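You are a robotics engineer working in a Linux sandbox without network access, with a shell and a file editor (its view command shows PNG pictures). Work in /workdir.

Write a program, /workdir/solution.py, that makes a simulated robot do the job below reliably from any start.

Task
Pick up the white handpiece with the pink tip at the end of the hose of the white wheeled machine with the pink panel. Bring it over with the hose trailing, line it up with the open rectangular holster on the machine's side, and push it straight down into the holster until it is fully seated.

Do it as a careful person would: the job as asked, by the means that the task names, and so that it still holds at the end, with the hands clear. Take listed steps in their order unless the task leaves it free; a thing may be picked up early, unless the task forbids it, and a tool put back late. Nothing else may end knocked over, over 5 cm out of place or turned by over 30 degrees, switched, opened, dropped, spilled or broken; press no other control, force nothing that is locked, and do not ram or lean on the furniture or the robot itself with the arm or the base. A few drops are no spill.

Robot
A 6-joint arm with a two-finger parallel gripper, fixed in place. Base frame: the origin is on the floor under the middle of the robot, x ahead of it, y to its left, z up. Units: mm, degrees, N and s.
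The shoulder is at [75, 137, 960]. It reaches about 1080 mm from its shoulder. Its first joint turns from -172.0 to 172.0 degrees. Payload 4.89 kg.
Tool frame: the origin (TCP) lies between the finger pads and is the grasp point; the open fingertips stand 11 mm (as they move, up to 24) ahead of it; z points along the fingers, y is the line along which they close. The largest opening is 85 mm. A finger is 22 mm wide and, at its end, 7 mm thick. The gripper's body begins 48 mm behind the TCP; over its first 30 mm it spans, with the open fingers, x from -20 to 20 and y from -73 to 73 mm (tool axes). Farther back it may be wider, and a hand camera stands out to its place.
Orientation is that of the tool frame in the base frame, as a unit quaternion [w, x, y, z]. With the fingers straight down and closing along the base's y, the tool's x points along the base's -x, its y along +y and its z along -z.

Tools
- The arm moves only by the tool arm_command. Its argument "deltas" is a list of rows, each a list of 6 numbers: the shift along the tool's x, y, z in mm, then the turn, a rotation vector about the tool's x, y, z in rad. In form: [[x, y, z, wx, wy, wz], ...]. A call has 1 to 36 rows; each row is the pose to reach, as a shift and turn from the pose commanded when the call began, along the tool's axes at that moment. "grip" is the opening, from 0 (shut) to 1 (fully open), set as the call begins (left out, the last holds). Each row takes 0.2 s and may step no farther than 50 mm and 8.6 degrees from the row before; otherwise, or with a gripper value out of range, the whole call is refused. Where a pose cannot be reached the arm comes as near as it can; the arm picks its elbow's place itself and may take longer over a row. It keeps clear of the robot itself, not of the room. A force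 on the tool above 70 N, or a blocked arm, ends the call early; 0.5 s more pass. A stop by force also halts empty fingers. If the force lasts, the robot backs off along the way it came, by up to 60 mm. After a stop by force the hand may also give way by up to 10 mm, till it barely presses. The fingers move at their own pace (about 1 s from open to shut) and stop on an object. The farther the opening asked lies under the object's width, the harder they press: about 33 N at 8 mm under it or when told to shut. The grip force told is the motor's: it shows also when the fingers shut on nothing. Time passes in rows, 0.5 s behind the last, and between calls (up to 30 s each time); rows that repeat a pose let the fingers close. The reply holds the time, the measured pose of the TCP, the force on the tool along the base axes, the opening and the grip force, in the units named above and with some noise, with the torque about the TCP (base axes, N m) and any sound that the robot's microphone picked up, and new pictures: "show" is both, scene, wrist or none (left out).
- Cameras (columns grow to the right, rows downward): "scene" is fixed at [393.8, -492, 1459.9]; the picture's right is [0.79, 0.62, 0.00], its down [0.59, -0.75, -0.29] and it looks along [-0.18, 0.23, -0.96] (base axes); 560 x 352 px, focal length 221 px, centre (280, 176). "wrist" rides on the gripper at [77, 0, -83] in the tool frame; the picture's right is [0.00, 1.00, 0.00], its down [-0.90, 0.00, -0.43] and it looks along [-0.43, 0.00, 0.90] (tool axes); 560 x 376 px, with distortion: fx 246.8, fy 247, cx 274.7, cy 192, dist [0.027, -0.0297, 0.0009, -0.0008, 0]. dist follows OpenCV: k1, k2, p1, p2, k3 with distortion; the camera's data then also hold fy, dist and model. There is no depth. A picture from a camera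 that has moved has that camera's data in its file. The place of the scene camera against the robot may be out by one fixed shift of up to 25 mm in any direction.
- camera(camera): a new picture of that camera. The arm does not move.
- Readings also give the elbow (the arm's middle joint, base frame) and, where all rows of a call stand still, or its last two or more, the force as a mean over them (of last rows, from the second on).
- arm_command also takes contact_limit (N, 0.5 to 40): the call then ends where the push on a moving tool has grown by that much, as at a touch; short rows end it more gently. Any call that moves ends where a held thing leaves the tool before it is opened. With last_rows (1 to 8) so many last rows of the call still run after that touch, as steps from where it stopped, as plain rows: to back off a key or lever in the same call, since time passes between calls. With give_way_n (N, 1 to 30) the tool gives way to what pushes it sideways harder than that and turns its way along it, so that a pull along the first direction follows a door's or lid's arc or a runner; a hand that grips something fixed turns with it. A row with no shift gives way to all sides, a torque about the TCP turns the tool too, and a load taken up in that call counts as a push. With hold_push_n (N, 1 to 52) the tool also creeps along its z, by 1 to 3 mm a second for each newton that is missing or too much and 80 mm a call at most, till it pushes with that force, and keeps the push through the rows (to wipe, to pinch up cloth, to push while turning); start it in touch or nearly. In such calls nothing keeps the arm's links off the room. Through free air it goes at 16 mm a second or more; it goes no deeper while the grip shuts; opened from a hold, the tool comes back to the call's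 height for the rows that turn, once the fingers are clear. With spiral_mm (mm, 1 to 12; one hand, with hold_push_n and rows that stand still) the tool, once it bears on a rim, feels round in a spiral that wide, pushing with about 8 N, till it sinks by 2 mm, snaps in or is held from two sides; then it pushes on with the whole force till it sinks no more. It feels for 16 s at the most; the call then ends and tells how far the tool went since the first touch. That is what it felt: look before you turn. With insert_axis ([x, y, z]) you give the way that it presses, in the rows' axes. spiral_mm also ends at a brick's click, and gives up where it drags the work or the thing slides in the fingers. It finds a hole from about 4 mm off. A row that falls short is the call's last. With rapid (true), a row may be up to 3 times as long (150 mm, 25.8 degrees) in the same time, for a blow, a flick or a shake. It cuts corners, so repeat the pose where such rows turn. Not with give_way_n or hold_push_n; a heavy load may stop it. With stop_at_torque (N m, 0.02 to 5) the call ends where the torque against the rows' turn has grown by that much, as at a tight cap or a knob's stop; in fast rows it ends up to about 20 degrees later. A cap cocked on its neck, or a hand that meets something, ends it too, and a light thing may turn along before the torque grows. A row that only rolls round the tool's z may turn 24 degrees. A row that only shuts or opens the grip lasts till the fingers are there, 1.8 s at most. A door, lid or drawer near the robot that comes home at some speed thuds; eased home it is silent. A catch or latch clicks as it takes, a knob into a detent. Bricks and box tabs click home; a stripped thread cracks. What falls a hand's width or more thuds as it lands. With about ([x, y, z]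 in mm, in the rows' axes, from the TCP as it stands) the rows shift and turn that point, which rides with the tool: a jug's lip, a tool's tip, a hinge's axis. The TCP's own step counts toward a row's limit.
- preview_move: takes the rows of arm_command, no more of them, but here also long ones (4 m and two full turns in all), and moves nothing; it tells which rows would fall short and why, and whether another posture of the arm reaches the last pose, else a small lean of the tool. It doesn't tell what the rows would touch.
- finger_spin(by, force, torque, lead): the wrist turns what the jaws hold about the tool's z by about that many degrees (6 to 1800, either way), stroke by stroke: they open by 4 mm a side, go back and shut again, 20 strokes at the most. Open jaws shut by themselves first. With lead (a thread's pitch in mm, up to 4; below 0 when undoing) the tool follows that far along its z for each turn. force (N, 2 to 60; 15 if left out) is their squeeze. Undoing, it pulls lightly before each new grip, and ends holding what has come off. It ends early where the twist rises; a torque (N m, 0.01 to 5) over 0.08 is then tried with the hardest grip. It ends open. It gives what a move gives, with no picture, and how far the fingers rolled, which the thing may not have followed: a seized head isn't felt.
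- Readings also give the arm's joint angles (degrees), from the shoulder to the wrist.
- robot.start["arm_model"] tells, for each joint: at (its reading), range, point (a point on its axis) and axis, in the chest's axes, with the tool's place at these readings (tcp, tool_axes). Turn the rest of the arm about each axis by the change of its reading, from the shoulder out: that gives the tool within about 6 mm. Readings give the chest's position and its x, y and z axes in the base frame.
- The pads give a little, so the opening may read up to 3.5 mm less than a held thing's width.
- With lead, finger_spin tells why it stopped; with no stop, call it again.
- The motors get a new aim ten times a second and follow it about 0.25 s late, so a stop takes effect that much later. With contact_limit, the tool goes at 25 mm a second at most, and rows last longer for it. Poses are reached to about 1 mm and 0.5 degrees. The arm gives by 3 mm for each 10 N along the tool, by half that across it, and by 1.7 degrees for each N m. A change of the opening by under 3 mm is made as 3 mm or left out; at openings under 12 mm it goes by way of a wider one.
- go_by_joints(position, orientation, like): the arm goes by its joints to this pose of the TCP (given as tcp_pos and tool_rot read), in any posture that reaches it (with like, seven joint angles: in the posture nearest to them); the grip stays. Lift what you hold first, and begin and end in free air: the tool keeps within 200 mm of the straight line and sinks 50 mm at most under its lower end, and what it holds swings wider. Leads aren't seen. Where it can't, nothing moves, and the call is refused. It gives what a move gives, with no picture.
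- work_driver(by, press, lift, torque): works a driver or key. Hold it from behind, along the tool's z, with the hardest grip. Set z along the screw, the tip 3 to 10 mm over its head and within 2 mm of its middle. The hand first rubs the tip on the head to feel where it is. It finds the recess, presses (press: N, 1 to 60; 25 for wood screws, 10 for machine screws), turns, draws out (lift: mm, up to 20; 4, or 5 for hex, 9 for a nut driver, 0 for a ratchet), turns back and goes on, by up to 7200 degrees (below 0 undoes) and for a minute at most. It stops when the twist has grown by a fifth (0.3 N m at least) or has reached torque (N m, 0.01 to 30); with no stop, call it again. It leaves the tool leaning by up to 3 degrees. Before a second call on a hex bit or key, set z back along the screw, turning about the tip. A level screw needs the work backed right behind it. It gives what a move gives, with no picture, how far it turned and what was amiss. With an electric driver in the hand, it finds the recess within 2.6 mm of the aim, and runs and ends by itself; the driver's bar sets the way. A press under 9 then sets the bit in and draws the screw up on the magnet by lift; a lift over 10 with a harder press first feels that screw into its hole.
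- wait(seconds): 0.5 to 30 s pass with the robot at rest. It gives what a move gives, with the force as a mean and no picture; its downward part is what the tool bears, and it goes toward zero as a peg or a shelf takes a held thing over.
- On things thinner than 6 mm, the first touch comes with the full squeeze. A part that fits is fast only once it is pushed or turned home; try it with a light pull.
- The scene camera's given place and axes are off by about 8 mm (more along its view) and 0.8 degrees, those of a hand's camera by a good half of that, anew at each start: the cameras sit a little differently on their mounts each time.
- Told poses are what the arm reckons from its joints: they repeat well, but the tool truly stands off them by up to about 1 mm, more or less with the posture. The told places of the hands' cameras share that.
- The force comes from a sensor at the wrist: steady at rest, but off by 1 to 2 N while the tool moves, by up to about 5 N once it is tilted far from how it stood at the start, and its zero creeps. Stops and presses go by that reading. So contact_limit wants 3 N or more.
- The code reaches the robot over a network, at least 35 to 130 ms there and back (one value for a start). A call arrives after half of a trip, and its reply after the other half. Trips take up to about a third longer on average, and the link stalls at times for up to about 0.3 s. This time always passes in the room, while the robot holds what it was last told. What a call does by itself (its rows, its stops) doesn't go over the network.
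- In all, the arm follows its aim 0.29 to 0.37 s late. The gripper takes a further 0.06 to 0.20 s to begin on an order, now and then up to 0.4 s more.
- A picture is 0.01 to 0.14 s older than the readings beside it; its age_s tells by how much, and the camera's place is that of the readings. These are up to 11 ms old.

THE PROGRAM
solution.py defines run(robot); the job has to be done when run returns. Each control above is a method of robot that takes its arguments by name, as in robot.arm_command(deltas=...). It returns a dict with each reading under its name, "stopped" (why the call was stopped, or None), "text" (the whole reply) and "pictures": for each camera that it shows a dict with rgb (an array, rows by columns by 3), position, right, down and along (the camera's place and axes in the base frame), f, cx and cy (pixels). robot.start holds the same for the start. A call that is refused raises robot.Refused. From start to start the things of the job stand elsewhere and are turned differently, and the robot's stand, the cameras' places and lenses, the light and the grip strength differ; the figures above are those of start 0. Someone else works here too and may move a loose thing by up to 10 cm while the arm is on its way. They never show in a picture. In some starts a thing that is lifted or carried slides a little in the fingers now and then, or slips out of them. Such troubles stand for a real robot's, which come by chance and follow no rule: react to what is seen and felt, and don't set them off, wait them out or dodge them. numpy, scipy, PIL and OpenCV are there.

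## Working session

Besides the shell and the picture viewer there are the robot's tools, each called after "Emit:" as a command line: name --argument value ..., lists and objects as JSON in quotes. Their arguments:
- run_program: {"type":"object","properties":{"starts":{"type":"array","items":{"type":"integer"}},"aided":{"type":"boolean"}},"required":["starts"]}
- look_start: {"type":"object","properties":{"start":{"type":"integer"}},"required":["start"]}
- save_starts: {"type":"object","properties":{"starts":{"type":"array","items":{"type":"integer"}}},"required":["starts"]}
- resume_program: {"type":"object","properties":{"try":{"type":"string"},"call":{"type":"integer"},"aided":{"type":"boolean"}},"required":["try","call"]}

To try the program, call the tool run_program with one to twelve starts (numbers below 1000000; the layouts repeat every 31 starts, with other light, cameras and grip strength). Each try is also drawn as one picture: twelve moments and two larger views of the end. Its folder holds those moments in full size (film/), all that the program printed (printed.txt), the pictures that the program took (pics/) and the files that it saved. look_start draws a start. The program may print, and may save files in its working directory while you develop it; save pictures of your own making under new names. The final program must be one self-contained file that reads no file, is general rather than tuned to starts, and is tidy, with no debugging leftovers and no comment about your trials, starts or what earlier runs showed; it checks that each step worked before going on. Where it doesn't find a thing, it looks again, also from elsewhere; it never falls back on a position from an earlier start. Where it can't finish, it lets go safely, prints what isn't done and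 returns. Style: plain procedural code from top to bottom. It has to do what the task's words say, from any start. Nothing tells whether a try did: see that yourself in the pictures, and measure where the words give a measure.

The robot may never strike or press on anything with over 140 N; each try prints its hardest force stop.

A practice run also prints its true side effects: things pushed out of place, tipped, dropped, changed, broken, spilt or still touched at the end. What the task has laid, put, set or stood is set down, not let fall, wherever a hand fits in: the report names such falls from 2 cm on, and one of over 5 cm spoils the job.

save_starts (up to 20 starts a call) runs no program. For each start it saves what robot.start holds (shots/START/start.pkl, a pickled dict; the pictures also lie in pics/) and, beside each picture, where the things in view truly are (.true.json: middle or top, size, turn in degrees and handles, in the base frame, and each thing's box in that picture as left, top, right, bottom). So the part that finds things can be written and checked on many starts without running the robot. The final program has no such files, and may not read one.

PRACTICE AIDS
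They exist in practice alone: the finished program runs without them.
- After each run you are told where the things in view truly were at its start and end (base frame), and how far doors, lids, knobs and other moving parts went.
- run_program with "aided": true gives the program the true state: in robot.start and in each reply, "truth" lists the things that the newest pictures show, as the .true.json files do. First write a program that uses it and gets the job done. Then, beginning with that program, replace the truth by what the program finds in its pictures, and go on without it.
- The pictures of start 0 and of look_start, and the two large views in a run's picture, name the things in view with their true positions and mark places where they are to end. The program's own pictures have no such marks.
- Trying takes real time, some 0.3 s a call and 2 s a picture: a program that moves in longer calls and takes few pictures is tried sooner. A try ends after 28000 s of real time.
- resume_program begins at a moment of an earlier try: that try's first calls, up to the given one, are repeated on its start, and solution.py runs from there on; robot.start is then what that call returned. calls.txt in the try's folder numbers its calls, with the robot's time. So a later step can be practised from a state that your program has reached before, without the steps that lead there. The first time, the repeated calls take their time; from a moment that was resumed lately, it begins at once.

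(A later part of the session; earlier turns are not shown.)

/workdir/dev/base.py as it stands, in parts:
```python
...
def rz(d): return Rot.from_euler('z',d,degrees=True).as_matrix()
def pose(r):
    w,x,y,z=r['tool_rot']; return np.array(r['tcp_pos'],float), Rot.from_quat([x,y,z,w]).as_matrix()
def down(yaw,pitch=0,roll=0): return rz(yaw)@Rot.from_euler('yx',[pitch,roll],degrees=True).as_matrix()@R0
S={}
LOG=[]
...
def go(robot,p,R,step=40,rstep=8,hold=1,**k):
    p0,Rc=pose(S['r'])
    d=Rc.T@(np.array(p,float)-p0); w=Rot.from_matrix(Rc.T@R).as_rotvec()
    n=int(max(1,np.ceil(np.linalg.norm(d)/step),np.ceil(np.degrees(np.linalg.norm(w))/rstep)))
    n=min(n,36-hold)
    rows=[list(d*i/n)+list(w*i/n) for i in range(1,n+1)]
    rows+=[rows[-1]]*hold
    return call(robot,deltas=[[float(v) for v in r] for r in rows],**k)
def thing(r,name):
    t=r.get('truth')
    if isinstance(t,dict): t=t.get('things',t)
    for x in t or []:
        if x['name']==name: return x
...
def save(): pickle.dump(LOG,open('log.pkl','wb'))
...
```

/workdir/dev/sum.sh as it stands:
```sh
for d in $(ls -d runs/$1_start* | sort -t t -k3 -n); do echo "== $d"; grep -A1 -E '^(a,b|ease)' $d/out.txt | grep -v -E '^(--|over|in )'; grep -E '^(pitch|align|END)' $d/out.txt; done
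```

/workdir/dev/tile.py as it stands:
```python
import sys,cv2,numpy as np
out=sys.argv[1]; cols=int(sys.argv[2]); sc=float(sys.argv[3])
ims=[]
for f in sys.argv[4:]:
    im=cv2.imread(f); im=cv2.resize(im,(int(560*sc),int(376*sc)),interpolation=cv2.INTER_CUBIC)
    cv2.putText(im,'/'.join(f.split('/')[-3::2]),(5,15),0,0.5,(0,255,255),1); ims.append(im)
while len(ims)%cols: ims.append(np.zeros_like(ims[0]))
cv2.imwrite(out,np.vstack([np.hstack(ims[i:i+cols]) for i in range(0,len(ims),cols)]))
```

Emit:
run_program --starts '[3,4,7,12,14,9,13,19]' --aided true

```text
start 3: the program ran to its end; ended at 62 s after 25 calls; force stops 0; side effects: none; picture: runs/013_start3/film.png
truly, at the start (base frame, mm): light pulse handpiece middle [801.0, -388.0, 712.0], turned -11.0 degrees; handpiece holster top [664.0, -148.0, 779.0], turned -84.0 degrees; charging dock middle [-3044.0, -881.0, 894.0], turned -106.0 degrees; light pulse machine ready button middle [549.0, -10.0, 789.0], slid to -0.0 (shut 0.0, open 4.0); light pulse machine plus button middle [537.0, 99.0, 789.0], slid to -0.0 (shut 0.0, open 4.0); light pulse machine minus button middle [533.0, 139.0, 789.0], slid to -0.0 (shut 0.0, open 4.0); handpiece hose middle [604.0, -344.0, 686.0]
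truly, at the end (base frame, mm): light pulse handpiece middle [669.0, -153.0, 829.0], turned 90.0 degrees; charging dock middle [-3044.0, -881.0, 894.0], turned -106.0 degrees; handpiece trigger button middle [686.0, -153.0, 834.0], slid to -0.0 (shut 0.0, open 4.0); light pulse machine ready button middle [548.0, -11.0, 789.0], slid to -0.0 (shut 0.0, open 4.0); handpiece hose middle [691.0, -198.0, 725.0]; light pulse machine plus button middle [537.0, 98.0, 789.0], slid to -0.0 (shut 0.0, open 4.0); light pulse machine minus button middle [533.0, 138.0, 789.0], slid to -0.0 (shut 0.0, open 4.0)
truly, parts that move: light pulse machine ready button slides from 0 (shut) to 4 (open) mm: -0 at the start, -0 to -0 on the way, -0 at the end; light pulse machine plus button slides from 0 (shut) to 4 (open) mm: -0 at the start, -0 to -0 on the way, -0 at the end; light pulse machine minus button slides from 0 (shut) to 4 (open) mm: -0 at the start, -0 to -0 on the way, -0 at the end; handpiece trigger button slides from 0 (shut) to 4 (open) mm: -0 at the start, -0 to -0 on the way, -0 at the end

start 4: the program ran to its end; ended at 64 s after 25 calls; force stops 0; side effects: none; picture: runs/013_start4/film.png
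truly, at the start (base frame, mm): light pulse handpiece middle [694.0, -458.0, 712.0], turned -11.0 degrees; handpiece holster top [693.0, -192.0, 779.0], turned -84.0 degrees; charging dock middle [-2914.0, -827.0, 894.0], turned -104.0 degrees; light pulse machine ready button middle [579.0, -54.0, 789.0], slid to -0.0 (shut 0.0, open 4.0); light pulse machine plus button middle [568.0, 56.0, 789.0], slid to -0.0 (shut 0.0, open 4.0); light pulse machine minus button middle [564.0, 96.0, 789.0], slid to -0.0 (shut 0.0, open 4.0)
truly, at the end (base frame, mm): light pulse handpiece middle [686.0, -197.0, 829.0], turned 90.0 degrees; charging dock middle [-2914.0, -827.0, 894.0], turned -104.0 degrees; handpiece trigger button middle [703.0, -197.0, 834.0], slid to -0.0 (shut 0.0, open 4.0); light pulse machine ready button middle [579.0, -54.0, 789.0], slid to -0.0 (shut 0.0, open 4.0); handpiece hose middle [636.0, -275.0, 721.0]; light pulse machine plus button middle [568.0, 55.0, 789.0], slid to -0.0 (shut 0.0, open 4.0); light pulse machine minus button middle [564.0, 95.0, 789.0], slid to -0.0 (shut 0.0, open 4.0)
truly, parts that move: light pulse machine ready button slides from 0 (shut) to 4 (open) mm: -0 at the start, -0 to -0 on the way, -0 at the end; light pulse machine plus button slides from 0 (shut) to 4 (open) mm: -0 at the start, -0 to -0 on the way, -0 at the end; light pulse machine minus button slides from 0 (shut) to 4 (open) mm: -0 at the start, -0 to -0 on the way, -0 at the end; handpiece trigger button slides from 0 (shut) to 4 (open) mm: -0 at the start, -0 to -0 on the way, -0 at the end

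start 7: the program ran to its end; ended at 61 s after 25 calls; force stops 0; side effects: none; picture: runs/013_start7/film.png
truly, at the start (base frame, mm): light pulse handpiece middle [784.0, -362.0, 712.0], turned -18.0 degrees; handpiece holster top [739.0, -99.0, 779.0], turned -85.0 degrees; light pulse machine minus button middle [614.0, 191.0, 789.0], slid to -0.0 (shut 0.0, open 4.0); light pulse machine plus button middle [618.0, 151.0, 789.0], slid to -0.0 (shut 0.0, open 4.0); light pulse machine ready button middle [627.0, 41.0, 789.0], slid to -0.0 (shut 0.0, open 4.0)
truly, at the end (base frame, mm): light pulse handpiece middle [731.0, -104.0, 829.0], turned 89.0 degrees; handpiece holster top [739.0, -99.0, 779.0], turned -85.0 degrees; handpiece trigger button middle [748.0, -104.0, 834.0], slid to -0.0 (shut 0.0, open 4.0); light pulse machine ready button middle [627.0, 41.0, 789.0], slid to -0.0 (shut 0.0, open 4.0); handpiece hose middle [683.0, -182.0, 725.0]; light pulse machine plus button middle [618.0, 150.0, 789.0], slid to -0.0 (shut 0.0, open 4.0); light pulse machine minus button middle [614.0, 190.0, 789.0], slid to -0.0 (shut 0.0, open 4.0)
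truly, parts that move: light pulse machine minus button slides from 0 (shut) to 4 (open) mm: -0 at the start, -0 to -0 on the way, -0 at the end; light pulse machine plus button slides from 0 (shut) to 4 (open) mm: -0 at the start, -0 to -0 on the way, -0 at the end; light pulse machine ready button slides from 0 (shut) to 4 (open) mm: -0 at the start, -0 to -0 on the way, -0 at the end; handpiece trigger button slides from 0 (shut) to 4 (open) mm: -0 at the start, -0 to -0 on the way, -0 at the end

start 12: the program ran to its end; ended at 59 s after 24 calls; force stops 0; side effects: none; picture: runs/013_start12/film.png
truly, at the start (base frame, mm): light pulse handpiece middle [715.0, -531.0, 712.0], turned 8.0 degrees; handpiece holster top [652.0, -207.0, 779.0], turned -89.0 degrees; handpiece hose middle [550.0, -421.0, 675.0]
truly, at the end (base frame, mm): light pulse handpiece middle [655.0, -211.0, 829.0], turned 91.0 degrees; handpiece trigger button middle [672.0, -211.0, 834.0], slid to -0.0 (shut 0.0, open 4.0); light pulse machine ready button middle [549.0, -60.0, 789.0], slid to -0.0 (shut 0.0, open 4.0); handpiece hose middle [602.0, -287.0, 732.0]; light pulse machine plus button middle [546.0, 50.0, 789.0], slid to -0.0 (shut 0.0, open 4.0); light pulse machine minus button middle [545.0, 90.0, 789.0], slid to -0.0 (shut 0.0, open 4.0)
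truly, parts that move: light pulse machine ready button slides from 0 (shut) to 4 (open) mm: -0 at the start, -0 to -0 on the way, -0 at the end; handpiece trigger button slides from 0 (shut) to 4 (open) mm: -0 at the start, -0 to -0 on the way, -0 at the end; light pulse machine plus button slides from 0 (shut) to 4 (open) mm: -0 at the start, -0 to -0 on the way, -0 at the end; light pulse machine minus button slides from 0 (shut) to 4 (open) mm: -0 at the start, -0 to -0 on the way, -0 at the end

start 14: the program ran to its end; ended at 60 s after 25 calls; force stops 0; side effects: none; picture: runs/013_start14/film.png
truly, at the start (base frame, mm): light pulse handpiece middle [639.0, -484.0, 712.0], turned -8.0 degrees; handpiece holster top [701.0, -248.0, 779.0], turned -95.0 degrees; charging dock middle [-3048.0, -195.0, 894.0], turned -16.0 degrees
truly, at the end (base frame, mm): light pulse handpiece middle [692.0, -251.0, 829.0], turned 79.0 degrees; charging dock middle [-3048.0, -195.0, 894.0], turned -16.0 degrees; handpiece trigger button middle [709.0, -254.0, 834.0], slid to -0.0 (shut 0.0, open 4.0); light pulse machine ready button middle [616.0, -90.0, 789.0], slid to -0.0 (shut 0.0, open 4.0); handpiece hose middle [629.0, -318.0, 722.0]; light pulse machine plus button middle [626.0, 19.0, 789.0], slid to -0.0 (shut 0.0, open 4.0); light pulse machine minus button middle [629.0, 59.0, 789.0], slid to -0.0 (shut 0.0, open 4.0)
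truly, parts that move: light pulse machine ready button slides from 0 (shut) to 4 (open) mm: -0 at the start, -0 to -0 on the way, -0 at the end; handpiece trigger button slides from 0 (shut) to 4 (open) mm: -0 at the start, -0 to -0 on the way, -0 at the end; light pulse machine plus button slides from 0 (shut) to 4 (open) mm: -0 at the start, -0 to -0 on the way, -0 at the end; stool seat turns from 0 (shut) to 360 (open) degrees: -0 at the start, -0 to -0 on the way, -0 at the end; light pulse machine minus button slides from 0 (shut) to 4 (open) mm: -0 at the start, -0 to -0 on the way, -0 at the end

start 9: the program ran to its end; ended at 66 s after 27 calls; force stops 0; side effects: none; picture: runs/013_start9/film.png
truly, at the start (base frame, mm): light pulse handpiece middle [762.0, -381.0, 712.0], turned 126.0 degrees; handpiece holster top [640.0, -158.0, 779.0], turned -90.0 degrees; light pulse machine plus button middle [540.0, 101.0, 789.0], slid to -0.0 (shut 0.0, open 4.0); light pulse machine minus button middle [540.0, 141.0, 789.0], slid to -0.0 (shut 0.0, open 4.0); handpiece hose middle [652.0, -163.0, 616.0]
truly, at the end (base frame, mm): light pulse handpiece middle [641.0, -158.0, 835.0], turned -85.0 degrees; handpiece trigger button middle [624.0, -159.0, 841.0], slid to -0.0 (shut 0.0, open 4.0); light pulse machine ready button middle [540.0, -8.0, 789.0], slid to -0.0 (shut 0.0, open 4.0); handpiece hose middle [547.0, -186.0, 711.0]; light pulse machine plus button middle [540.0, 102.0, 789.0], slid to -0.0 (shut 0.0, open 4.0); light pulse machine minus button middle [540.0, 142.0, 789.0], slid to -0.0 (shut 0.0, open 4.0)
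truly, parts that move: light pulse machine plus button slides from 0 (shut) to 4 (open) mm: -0 at the start, -0 to -0 on the way, -0 at the end; light pulse machine minus button slides from 0 (shut) to 4 (open) mm: -0 at the start, -0 to -0 on the way, -0 at the end; handpiece trigger button slides from 0 (shut) to 4 (open) mm: -0 at the start, -0 to -0 on the way, -0 at the end; light pulse machine ready button slides from 0 (shut) to 4 (open) mm: -0 at the start, -0 to -0 on the way, -0 at the end

start 13: the program ran to its end; ended at 62 s after 25 calls; force stops 0; side effects: none; picture: runs/013_start13/film.png
truly, at the start (base frame, mm): light pulse handpiece middle [767.0, -475.0, 712.0], turned -45.0 degrees; handpiece holster top [666.0, -240.0, 779.0], turned -91.0 degrees; charging dock middle [-3085.0, -503.0, 894.0], turned 151.0 degrees; light pulse machine ready button middle [568.0, -89.0, 789.0], slid to -0.0 (shut 0.0, open 4.0); light pulse machine plus button middle [569.0, 21.0, 789.0], slid to -0.0 (shut 0.0, open 4.0); light pulse machine minus button middle [570.0, 61.0, 789.0], slid to -0.0 (shut 0.0, open 4.0)
truly, at the end (base frame, mm): light pulse handpiece middle [657.0, -244.0, 829.0], turned 84.0 degrees; charging dock middle [-3085.0, -503.0, 894.0], turned 151.0 degrees; handpiece trigger button middle [674.0, -246.0, 834.0], slid to -0.0 (shut 0.0, open 4.0); light pulse machine ready button middle [568.0, -90.0, 789.0], slid to -0.0 (shut 0.0, open 4.0); handpiece hose middle [607.0, -316.0, 726.0]; light pulse machine plus button middle [570.0, 20.0, 789.0], slid to -0.0 (shut 0.0, open 4.0); light pulse machine minus button middle [570.0, 60.0, 789.0], slid to -0.0 (shut 0.0, open 4.0)
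truly, parts that move: light pulse machine ready button slides from 0 (shut) to 4 (open) mm: -0 at the start, -0 to -0 on the way, -0 at the end; light pulse machine plus button slides from 0 (shut) to 4 (open) mm: -0 at the start, -0 to -0 on the way, -0 at the end; light pulse machine minus button slides from 0 (shut) to 4 (open) mm: -0 at the start, -0 to -0 on the way, -0 at the end; handpiece trigger button slides from 0 (shut) to 4 (open) mm: -0 at the start, -0 to -0 on the way, -0 at the end

start 19: the program ran to its end; ended at 66 s after 25 calls; force stops 0; side effects: none; picture: runs/013_start19/film.png
truly, at the start (base frame, mm): light pulse handpiece middle [697.0, -520.0, 712.0], turned -48.0 degrees; handpiece holster top [657.0, -235.0, 779.0], turned -94.0 degrees; charging dock middle [-3020.0, -261.0, 894.0], turned 105.0 degrees; handpiece hose middle [488.0, -367.0, 627.0]; handpiece trigger button middle [685.0, -531.0, 717.0], slid to -0.0 (shut 0.0, open 4.0)
truly, at the end (base frame, mm): light pulse handpiece middle [650.0, -237.0, 829.0], turned 81.0 degrees; handpiece holster top [661.0, -234.0, 779.0], turned -93.0 degrees; charging dock middle [-3020.0, -261.0, 894.0], turned 105.0 degrees; handpiece trigger button middle [667.0, -240.0, 834.0], slid to -0.0 (shut 0.0, open 4.0); light pulse machine ready button middle [570.0, -79.0, 789.0], slid to -0.0 (shut 0.0, open 4.0); handpiece hose middle [594.0, -308.0, 725.0]; light pulse machine plus button middle [577.0, 31.0, 789.0], slid to -0.0 (shut 0.0, open 4.0); light pulse machine minus button middle [579.0, 71.0, 789.0], slid to -0.0 (shut 0.0, open 4.0)
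truly, parts that move: handpiece trigger button slides from 0 (shut) to 4 (open) mm: -0 at the start, -0 to -0 on the way, -0 at the end; light pulse machine ready button slides from 0 (shut) to 4 (open) mm: -0 at the start, -0 to -0 on the way, -0 at the end; light pulse machine plus button slides from 0 (shut) to 4 (open) mm: -0 at the start, -0 to -0 on the way, -0 at the end; light pulse machine minus button slides from 0 (shut) to 4 (open) mm: -0 at the start, -0 to -0 on the way, -0 at the end
```

```bash
cd /workdir; bash dev/sum.sh 013; cat runs/013_start9/out.txt; cat runs/013_start3/printed.txt
```

```text
== runs/013_start3
a,b 79.0 186.0 -180 rel [ 111. -253.  -67.]
ease 46.3 [628.1, -152.4, 836.8] F [-2.6  1.4  4.1] T [ 0.03  0.46 -0.14] w 51.6 None 
      hp [-4. -1. 50.] yaw 180.0 tilt 1 None mach [0. 0. 0.] 
pitch 11.0 grip at 35 64
align 33.8 [642.9, -149.6, 900.9] F [-1.7  1.  -6.4] T [-0.05  0.15 -0.15] w 49.9 None 
END hp [ 4. -5. 50.] yaw 174.0 tilt 0 [0. 0. 1.] mach [0. 0. 0.] 
== runs/013_start4
a,b 79.0 186.0 -180 rel [ -27. -265.  -67.]
ease 48.8 [655.6, -196.2, 838.2] F [ 0.3 -0.   8.6] T [ 0.03  0.02 -0.28] w 49.9 None 
      hp [-5.  2. 50.] yaw 180.0 tilt 0 None mach [ 0. -1.  0.] 
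pitch 13.0 grip at 37 64
align 36.2 [674.9, -192.4, 903.4] F [ 1.4  1.  -5.6] T [ 0.14 -0.1  -0.29] w 49.9 None 
END hp [-7. -3. 50.] yaw 174.0 tilt 1 [0.   0.02 1.  ] mach [ 0. -1.  0.] 
== runs/013_start7
a,b 72.0 185.0 -180 rel [  22. -266.  -67.]
ease 46.9 [703.0, -102.1, 839.5] F [0.6 0.2 4. ] T [ 0.04  0.23 -0.26] w 50.1 None 
      hp [-5.  0. 50.] yaw 180.0 tilt 0 None mach [0. 0. 0.] 
pitch 12.0 grip at 35 65
align 35.0 [720.3, -100.0, 902.7] F [ 1.3  0.6 -6.2] T [ 0.12 -0.3  -0.37] w 50.1 None 
END hp [-8. -4. 50.] yaw 174.0 tilt 0 [0. 0. 1.] mach [0. 0. 0.] 
== runs/013_start9
a,b -144 -360.0 180 rel [ 122. -223.  -67.]
ease 51.3 [667.1, -157.8, 839.4] F [-0.8  0.1  5.6] T [-0.33  0.33  0.42] w 50.4 None 
      hp [ 3. -2. 52.] yaw 1.0 tilt 1 None mach [-1.  1.  0.] 
pitch 15.0 grip at 28 70
align 39.1 [646.1, -158.4, 912.3] F [-0.  -0.6 -4.2] T [-0.4   0.32  0.53] w 50.0 None 
END hp [ 2. -1. 56.] yaw 5.0 tilt 6 [0.05 0.09 1.  ] mach [-1.  1.  0.] 
== runs/013_start12
a,b 98.0 181.0 -180 rel [  57. -325.  -67.]
ease 43.5 [626.3, -207.2, 882.8] F [-1.2  1.7  4. ] T [ 0.16  0.28 -0.03] w 40.0 None 
      hp [-2.  0. 50.] yaw 181.0 tilt 0 [0. 0. 1.] mach [0. 0. 0.] 
pitch 7.0 grip at 26 111
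align 31.8 [640.5, -207.9, 937.9] F [-0.8  1.2 -6.4] T [ 0.15  0.1  -0.1 ] w 40.4 None 
END hp [ 3. -4. 50.] yaw 180.0 tilt 0 [0. 0. 1.] mach [0. 0. 0.] 
== runs/013_start13
a,b 45.0 179.0 -180 rel [ 105. -233.  -67.]
ease 46.9 [628.2, -239.3, 839.6] F [ 1.8 -0.5  3. ] T [-0.02  0.12 -0.38] w 50.0 None 
      hp [-5.  1. 50.] yaw 180.0 tilt 0 None mach [0. 0. 0.] 
pitch 12.0 grip at 38 63
align 34.6 [646.0, -238.9, 903.2] F [ 3.8  0.5 -7.2] T [-0.02 -0.51 -0.59] w 50.0 None 
END hp [-9. -4. 50.] yaw 175.0 tilt 0 [0. 0. 1.] mach [0. 0. 0.] 
== runs/013_start14
a,b 82.0 175.0 -180 rel [ -41. -241.  -67.]
ease 44.9 [664.6, -245.1, 838.0] F [0.9 0.  2.5] T [ 0.26 -0.03 -0.24] w 49.9 None 
      hp [-5. -0. 50.] yaw 180.0 tilt 1 None mach [0. 0. 0.] 
pitch 15.0 grip at 36 65
align 32.7 [686.1, -245.9, 909.2] F [ 2.4  1.7 -7.3] T [ 0.16 -0.48 -0.44] w 49.9 None 
END hp [-9. -4. 50.] yaw 174.0 tilt 0 [0. 0. 1.] mach [0. 0. 0.] 
== runs/013_start19
a,b 42.0 176.0 -180 rel [  60. -282.  -67.]
ease 50.1 [620.9, -231.5, 839.5] F [ 1.2 -0.2  2.5] T [ 0.11  0.03 -0.45] w 50.0 None 
      hp [-12.  -1.  50.] yaw 180.0 tilt 0 None mach [4. 1. 0.] 
pitch 23.0 grip at 36 68
align 36.1 [657.8, -234.2, 925.4] F [ 3.5  1.1 -7. ] T [ 0.18 -0.61 -0.63] w 50.4 None 
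END hp [-11.  -4.  50.] yaw 174.0 tilt 0 [0. 0. 1.] mach [4. 1. 0.] 
a,b -144 -360.0 180 rel [ 122. -223.  -67.]
over 4.0 [735.8, -399.9, 999.4] F [ 0.1 -0.6  0.4] T [0.1  0.02 0.  ] w 85.3 None 
over 5.7 [735.2, -401.5, 855.7] F [-0.3 -0.   0.5] T [ 0.02 -0.06 -0.01] w 85.3 None 
      hp [ 122. -223.  -67.] yaw 216.0 tilt 0 [0. 0. 1.] mach [0. 0. 0.] 
at 8.1 [735.5, -400.0, 725.3] F [-0.3  0.2  0.7] T [-0.04 -0.02 -0.01] w 85.3 None 
grip 10.8 [735.5, -400.3, 724.5] F [-0.1  0.1  0.7] T [ 0.23 -0.06  0.1 ] w 50.0 None 
lift 13.1 [735.7, -400.2, 768.9] F [ 0.2 -0.3 -6.6] T [ 0.08 -0.29  0.13] w 50.0 None 
      hp [ 122. -224.  -22.] yaw 216.0 tilt 0 None mach [0. 0. 0.] 
turn -187 16.2 [683.8, -394.3, 771.0] F [ 2.2 -3.7 -4.8] T [-0.31 -0.18  0.95] w 50.0 None 
turn -230 19.3 [651.8, -390.3, 769.4] F [ 8.1 -3.5 -4.6] T [-0.35 -0.54  1.32] w 50.4 None 
turn -273 22.3 [652.0, -393.6, 770.2] F [12.1  3.  -4.3] T [-0.12 -0.86  0.78] w 50.4 None 
turn -316 25.4 [674.9, -408.1, 771.3] F [ 7.1  7.5 -1.5] T [ 0.14 -0.64  0.18] w 50.0 None 
turn -360 28.5 [682.8, -429.2, 774.2] F [0.  6.7 3.4] T [0.06 0.27 0.52] w 50.0 None 
raise 31.6 [683.1, -426.9, 932.0] F [ 0.5  3.6 -5.9] T [ 0.55 -0.27  0.29] w 50.0 None 
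carry 34.3 [678.2, -294.6, 934.3] F [-1.7 -0.5 -4.6] T [-0.3   0.36  0.54] w 50.0 None 
carry 37.0 [674.9, -157.7, 937.2] F [-0.9 -0.6 -4.4] T [-0.34  0.34  0.54] w 50.0 None 
      hp [ 13.   0. 132.] yaw 0.0 tilt 15 None mach [0. 0. 0.] 
pitch 15.0 grip at 28 70
align 39.1 [646.1, -158.4, 912.3] F [-0.  -0.6 -4.2] T [-0.4   0.32  0.53] w 50.0 None 
in 41.8 [648.3, -157.5, 877.7] F [ 5.7 -0.  -0.4] T [-0.4   0.22  0.42] w 50.0 None 
level 43.4 [655.5, -157.9, 860.1] F [-1.6 -0.1 -3.6] T [-0.46  0.27  0.48] w 50.0 None 
level 45.1 [667.7, -158.1, 849.8] F [-4.4  1.2  6. ] T [-0.65 -0.01  0.39] w 50.0 None 
      hp [ 6. -1. 50.] yaw 0.0 tilt 0 None mach [-1.  0.  0.] 
push 48.6 [670.0, -158.7, 837.8] F [-6.4  1.3 35.4] T [0.13 0.12 0.46] w 50.4 None 
ease 51.3 [667.1, -157.8, 839.4] F [-0.8  0.1  5.6] T [-0.33  0.33  0.42] w 50.4 None 
      hp [ 3. -2. 52.] yaw 1.0 tilt 1 None mach [-1.  1.  0.] 
open 53.2 [668.3, -156.7, 839.6] F [-0.2  2.6  2.1] T [-0.13 -0.05  0.03] w 55.2 None 
      hp [ 4. -3. 54.] yaw 5.0 tilt 3 None mach [-1.  1.  0.] 
open 55.0 [668.0, -157.8, 839.2] F [-0.   2.5  2.1] T [-0.08 -0.02  0.02] w 62.8 None 
up 56.9 [668.0, -157.6, 850.5] F [-0.1  0.2 -0.1] T [-0.01 -0.04  0.  ] w 62.4 None 
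open 59.0 [668.1, -157.6, 850.5] F [-0.1  0.2 -0.1] T [-0.03 -0.02  0.  ] w 72.5 None 
up 62.5 [668.5, -158.4, 979.2] F [ 0.1  0.9 -0.3] T [-0.12  0.    0.  ] w 72.5 None 
END hp [ 2. -1. 56.] yaw 5.0 tilt 6 [0.05 0.09 1.  ] mach [-1.  1.  0.] 
```

View /workdir/runs/013_start3/film.png

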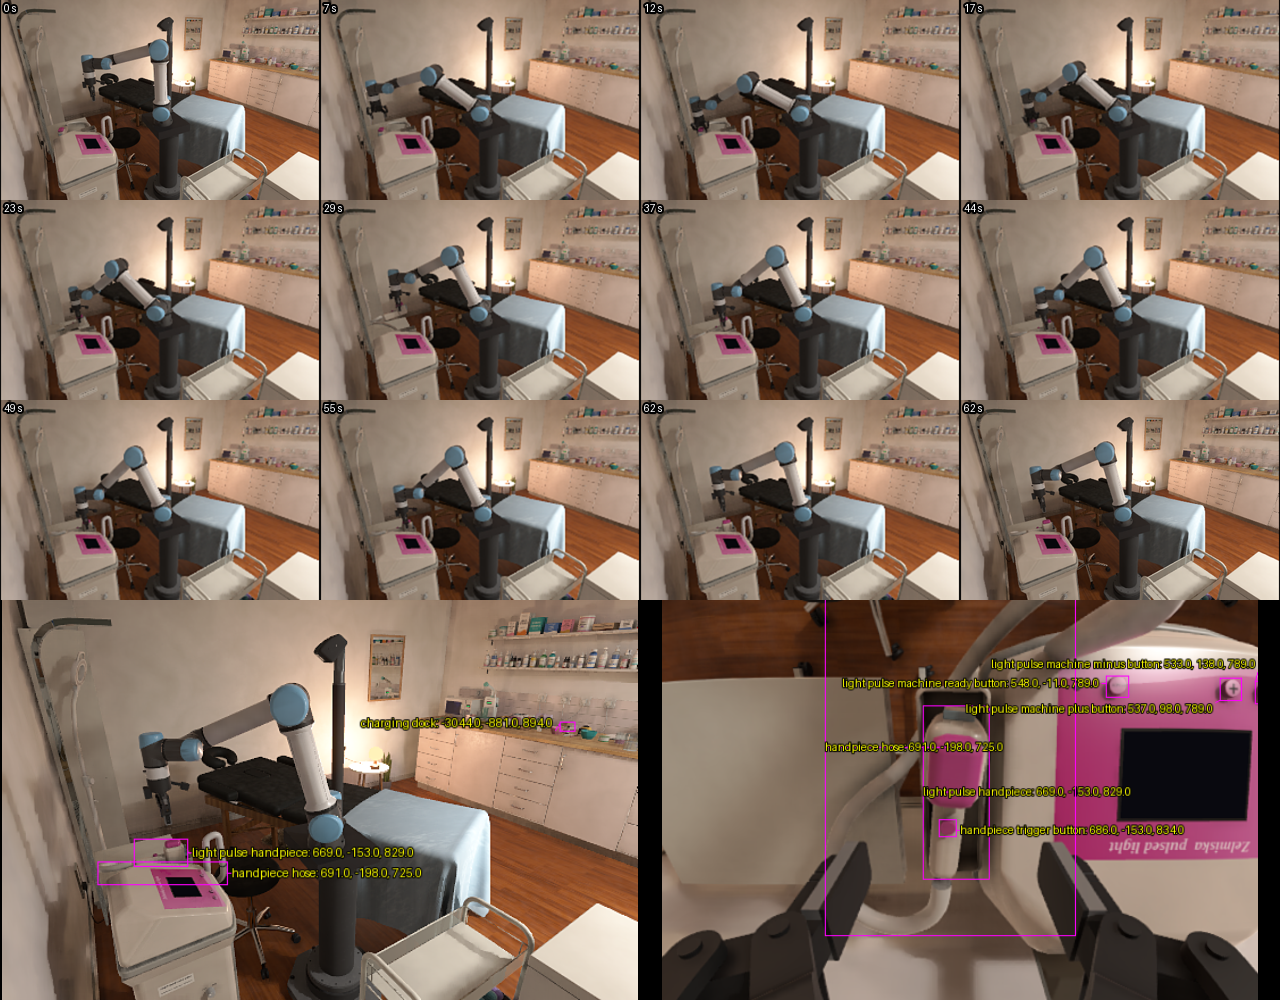

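```bash
cd /workdir; ls runs/013_start9 runs/013_start9/pics; python3 dev/tile.py dev/a.png 3 1.0 runs/013_start9/pics/*wrist.png runs/013_start12/pics/*wrist.png | true; ls runs/013_start12/pics | head -30
```

```text
runs/013_start9:
calls.txt
film
film.png
log.pkl
out.txt
pics
printed.txt
solution.py

runs/013_start9/pics:
000_scene.json
000_scene.png
000_wrist.json
000_wrist.png
001_wrist.json
001_wrist.png
003_wrist.json
003_wrist.png
008_wrist.json
008_wrist.png
020_scene.json
020_scene.png
020_wrist.json
020_wrist.png
025_wrist.json
025_wrist.png
028_wrist.json
028_wrist.png
029_wrist.json
029_wrist.png
037_wrist.json
037_wrist.png
000_scene.json
000_scene.png
000_wrist.json
000_wrist.png
001_wrist.json
001_wrist.png
004_wrist.json
004_wrist.png
008_wrist.json
008_wrist.png
015_scene.json
015_scene.png
015_wrist.json
015_wrist.png
020_wrist.json
020_wrist.png
023_wrist.json
023_wrist.png
024_wrist.json
024_wrist.png
032_wrist.json
032_wrist.png
```

View /workdir/dev/a.png

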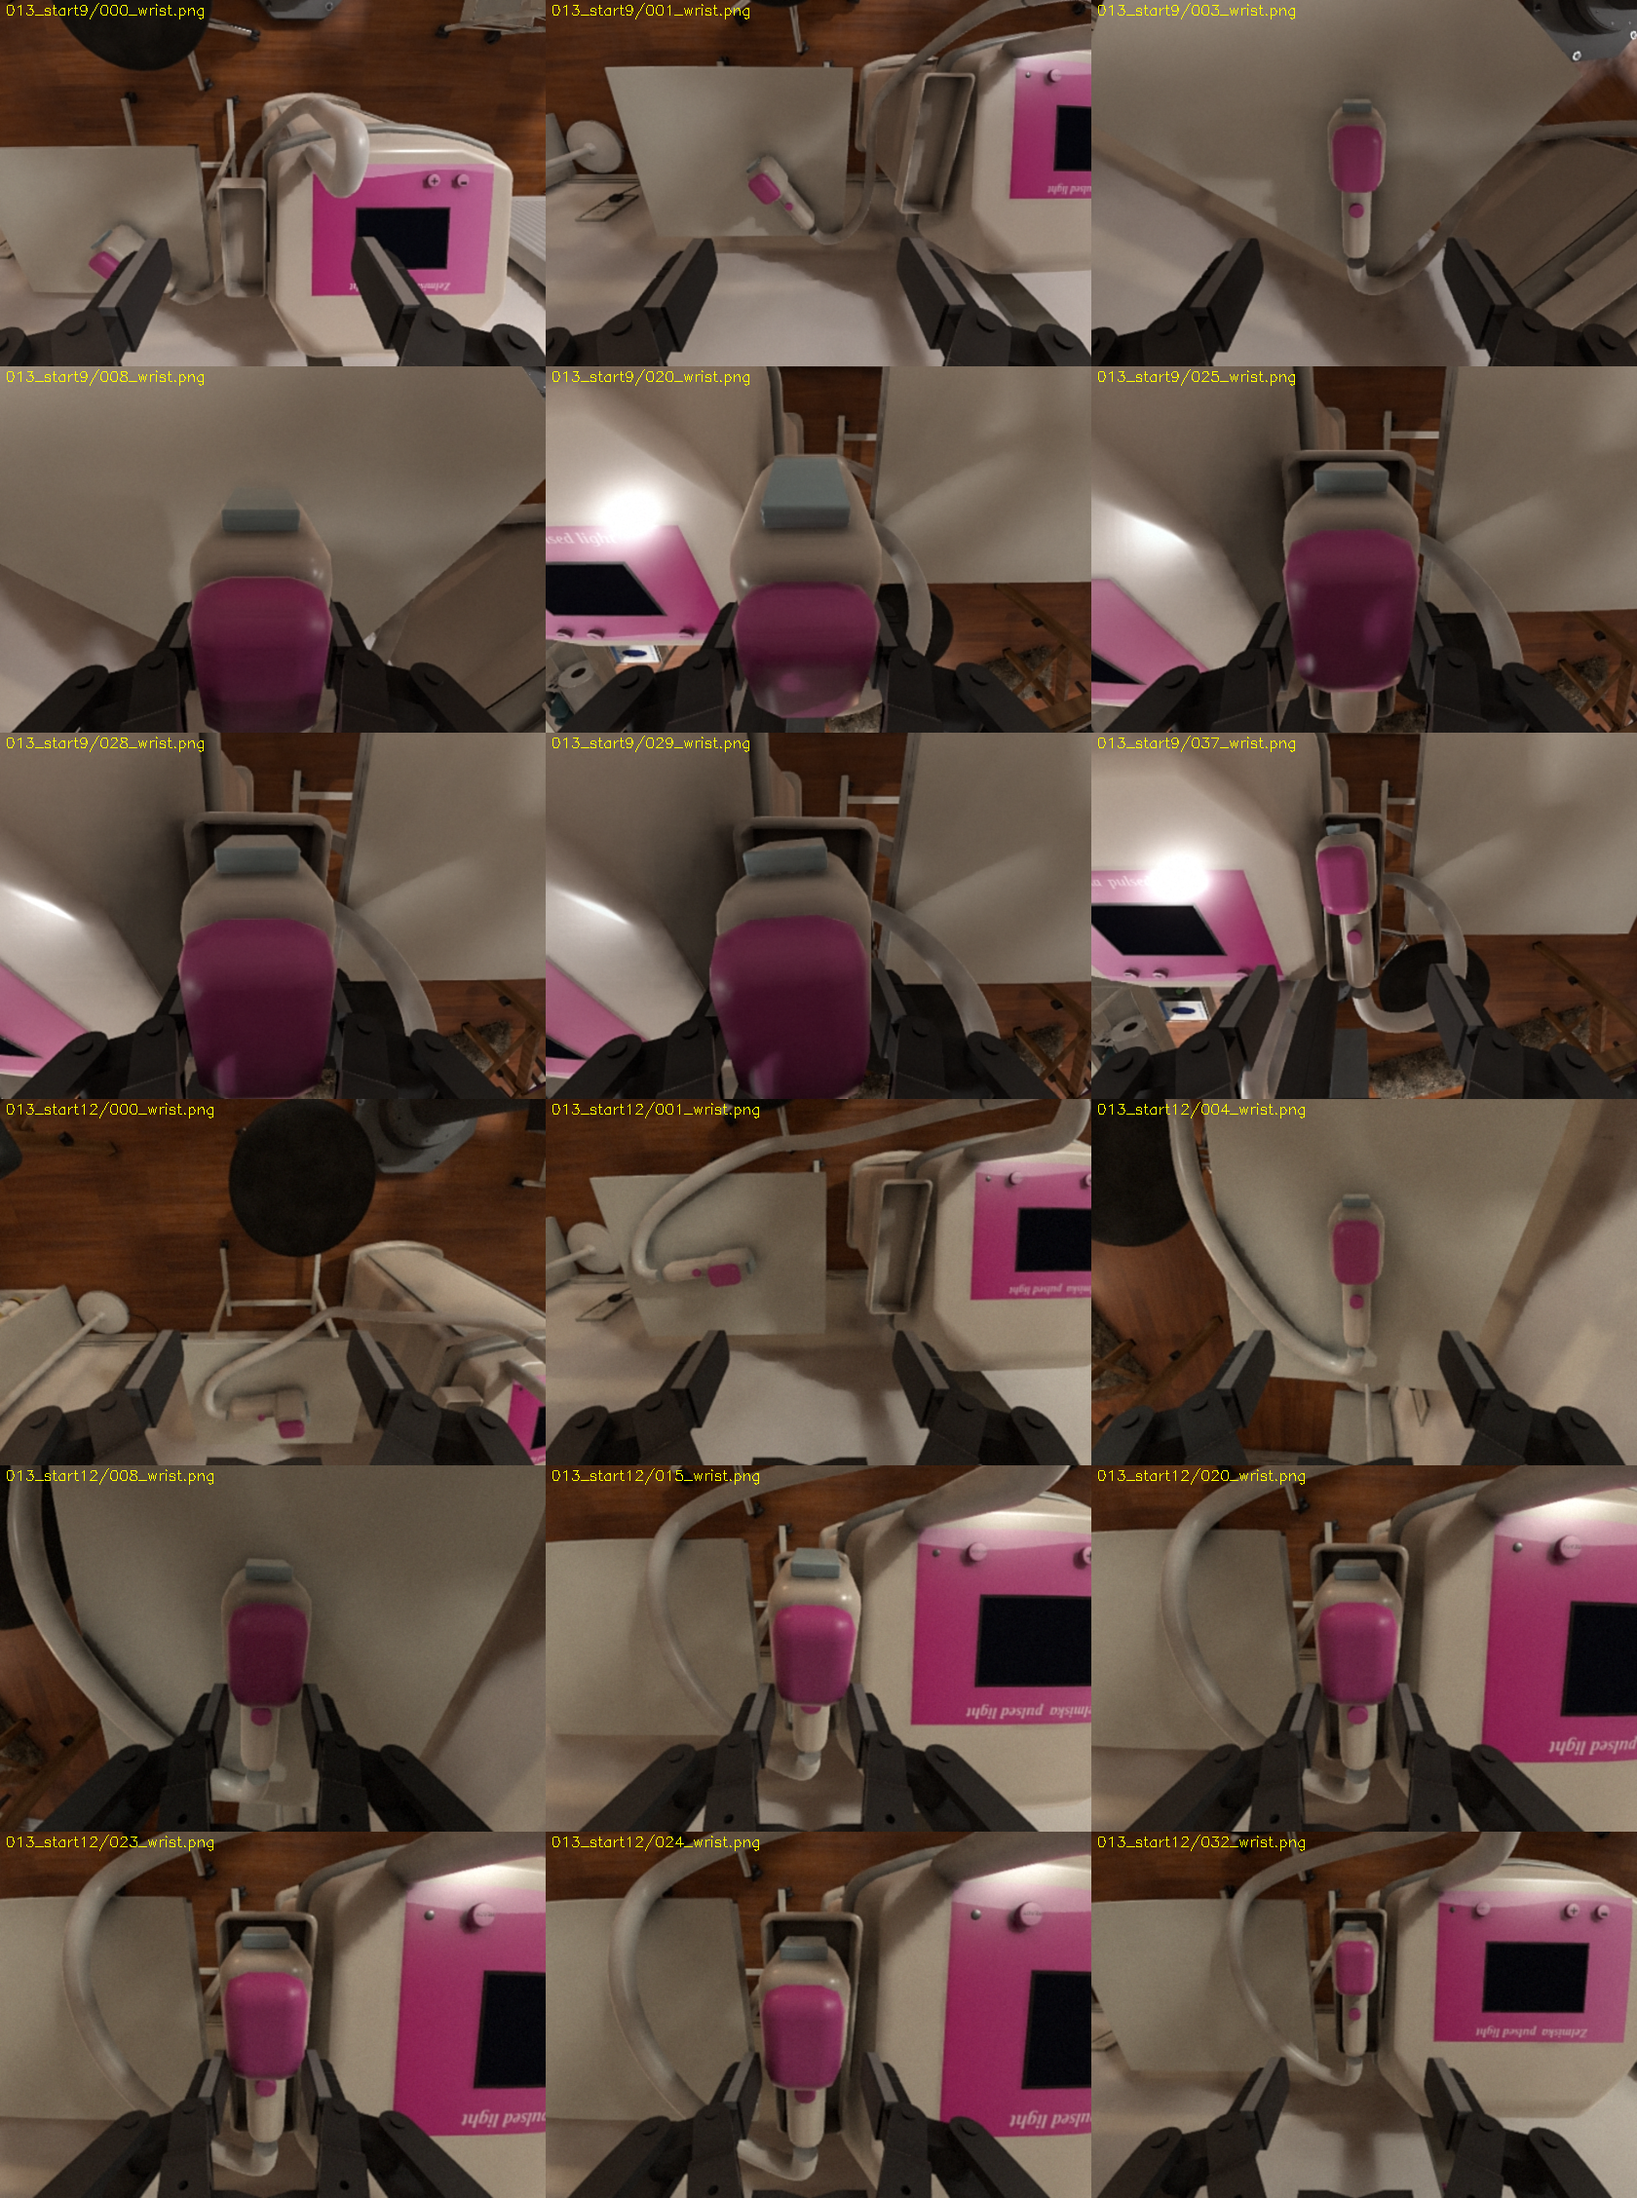

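```bash
cd /workdir; head -16 runs/013_start12/out.txt; python3 - <<'EOF'
import pickle,glob
for f in sorted(glob.glob('runs/*/log.pkl')):
    L=pickle.load(open(f,'rb'))
    ev=[(i,r['clock'],r['gripper_width'],r['stopped'][:70]) for i,r in enumerate(L) if r.get('stopped') and 'left' in r['stopped']]
    if ev: print(f,ev)
L=pickle.load(open('runs/013_start12/log.pkl','rb'))
print(L[5]['text'][:1500])
EOF
```

```text
a,b 98.0 181.0 -180 rel [  57. -325.  -67.]
over 5.1 [710.2, -498.4, 999.3] F [0.1 0.2 0. ] T [-0.01  0.03 -0.01] w 85.2 None 
over 7.2 [710.6, -499.1, 855.8] F [-0.   0.4  0. ] T [-0.04 -0.    0.01] w 85.2 None 
      hp [  57. -325.  -67.] yaw 97.0 tilt 0 [0. 0. 1.] mach [0. 0. 0.] 
at 9.8 [710.8, -497.0, 725.0] F [-0.2 -0.  -0. ] T [ 0.01 -0.01  0.  ] w 85.2 None 
grip 12.4 [710.7, -497.0, 725.2] F [-0.1  0.2  0.1] T [-0.   -0.01 -0.03] w 50.0 None 
lift 14.8 [709.9, -498.0, 771.5] F [0.5 1.5 0.4] T [ 0.02  0.03 -0.03] w 40.8 stopped in row 7: the held thing left the tool; the commande 
      hp [  53. -315.  -66.] yaw 95.0 tilt 3 [ 0.04 -0.    1.  ] mach [0. 0. 0.] 
turn 139 18.0 [642.0, -455.8, 770.0] F [-1.   0.1  0.2] T [ 0.03 -0.   -0.2 ] w 40.4 None 
turn 181 21.1 [633.6, -474.9, 769.7] F [ 1.9 -6.5  1.9] T [-0.32 -0.12 -0.87] w 41.2 None 
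raise 24.3 [633.2, -476.8, 936.8] F [ 0.8 -1.6 -7.3] T [-0.3  -0.01 -0.24] w 40.8 None 
carry 27.0 [625.0, -343.4, 936.1] F [-0.8  0.6 -6.7] T [-0.07  0.14 -0.16] w 40.4 None 
carry 29.8 [619.1, -207.4, 937.5] F [-0.4  1.4 -6.9] T [ 0.1   0.2  -0.13] w 40.4 None 
      hp [-15.   0.  95.] yaw 179.0 tilt 7 [ 0.12 -0.02  0.99] mach [0. 0. 0.] 
pitch 7.0 grip at 26 111
align 31.8 [640.5, -207.9, 937.9] F [-0.8  1.2 -6.4] T [ 0.15  0.1  -0.1 ] w 40.4 None 
runs/006_start1/log.pkl [(10, 67.8, 38.9, 'stopped in row 2: the held thing left the tool; the commanded pose is ')]
runs/010_start9/log.pkl [(5, 15.6, 41.6, 'stopped in row 7: the held thing left the tool; the commanded pose is '), (9, 26.1, 17.2, 'stopped in row 7: the held thing left the tool; the commanded pose is ')]
runs/013_start12/log.pkl [(5, 14.8, 40.8, 'stopped in row 7: the held thing left the tool; the commanded pose is ')]
clock: 14.8
tcp_pos: [709.9, -498.0, 771.5]
tool_rot: [0.0, 0.655, 0.755, 0.0]
wrist_force: [-1.0, 0.1, 0.2]
mean force: [-1.58, 0.33, 0.37]
wrist_torque: [-0.03, 0.02, -0.03]
gripper_width: 40.8
gripper_force: 24.8
joint angles: [-46.9, 57.3, 0.0, 59.4, 116.7, 90.0, 35.0]
elbow: [309.9, -256.0, 1189.9]
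joints allow a turn about the tool's z of: [140.0, -210.0]
chest position: [0.1, 0.2, 960.0]
chest axes: [[1.0, 0.0, 0.0001], [0.0, 1.0, 0.0], [-0.0001, 0.0, 1.0]]
stopped in row 7: the held thing left the tool; the commanded pose is now the measured one
```

```bash
cd /workdir; cat > dev/exp4.py <<'EOF'
def run(robot):
    try: go_(robot)
    finally: save()
def go_(robot):
    r=S['r']=robot.start
    LOG.append(r)
    p,R=pose(r)
    go(robot,[p[0],p[1],1060],down(0))
    r=go(robot,[620,-330,1060],down(0),show='wrist')
    hp=thing(r,'light pulse handpiece'); ho=thing(r,'handpiece holster')
    c=np.array(hp['centre']); t=np.array(ho['top']); t[2]=0; a=(hp['yaw']+90+210)%360-210; b=ho['yaw']+90
    go(robot,t+rz(b)@[0,170,1060],down(b),show='wrist')
    go(robot,t+rz(b)@[20,260,1040],down(b-90),show='wrist')
    go(robot,t+rz(b)@[30,170,1020],down(b-180),show='wrist')
    go(robot,t+rz(b)@[30,0,1000],down(b-180),show='wrist')
    g=c+rz(a)@[33,0,13]
    ys=sorted([(a+d+205)%360-205 for d in (0,90,180,270)])
    go(robot,[g[0],g[1],1000],down(-180))
    for y in ys:
        if y>138: continue
        go(robot,[g[0],g[1],900],down(y))
        go(robot,g+[0,0,130],down(y),show='wrist')
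        if abs((y-a+90)%180-90)<1:
            go(robot,g+[0,0,55],down(y),show='wrist',step=20)
            go(robot,g+[0,0,0],down(y),show='wrist',step=20,contact_limit=8)
            go(robot,g+[0,0,130],down(y))
EOF
cat dev/base.py dev/exp4.py > solution.py
```

```text
(no output)
```

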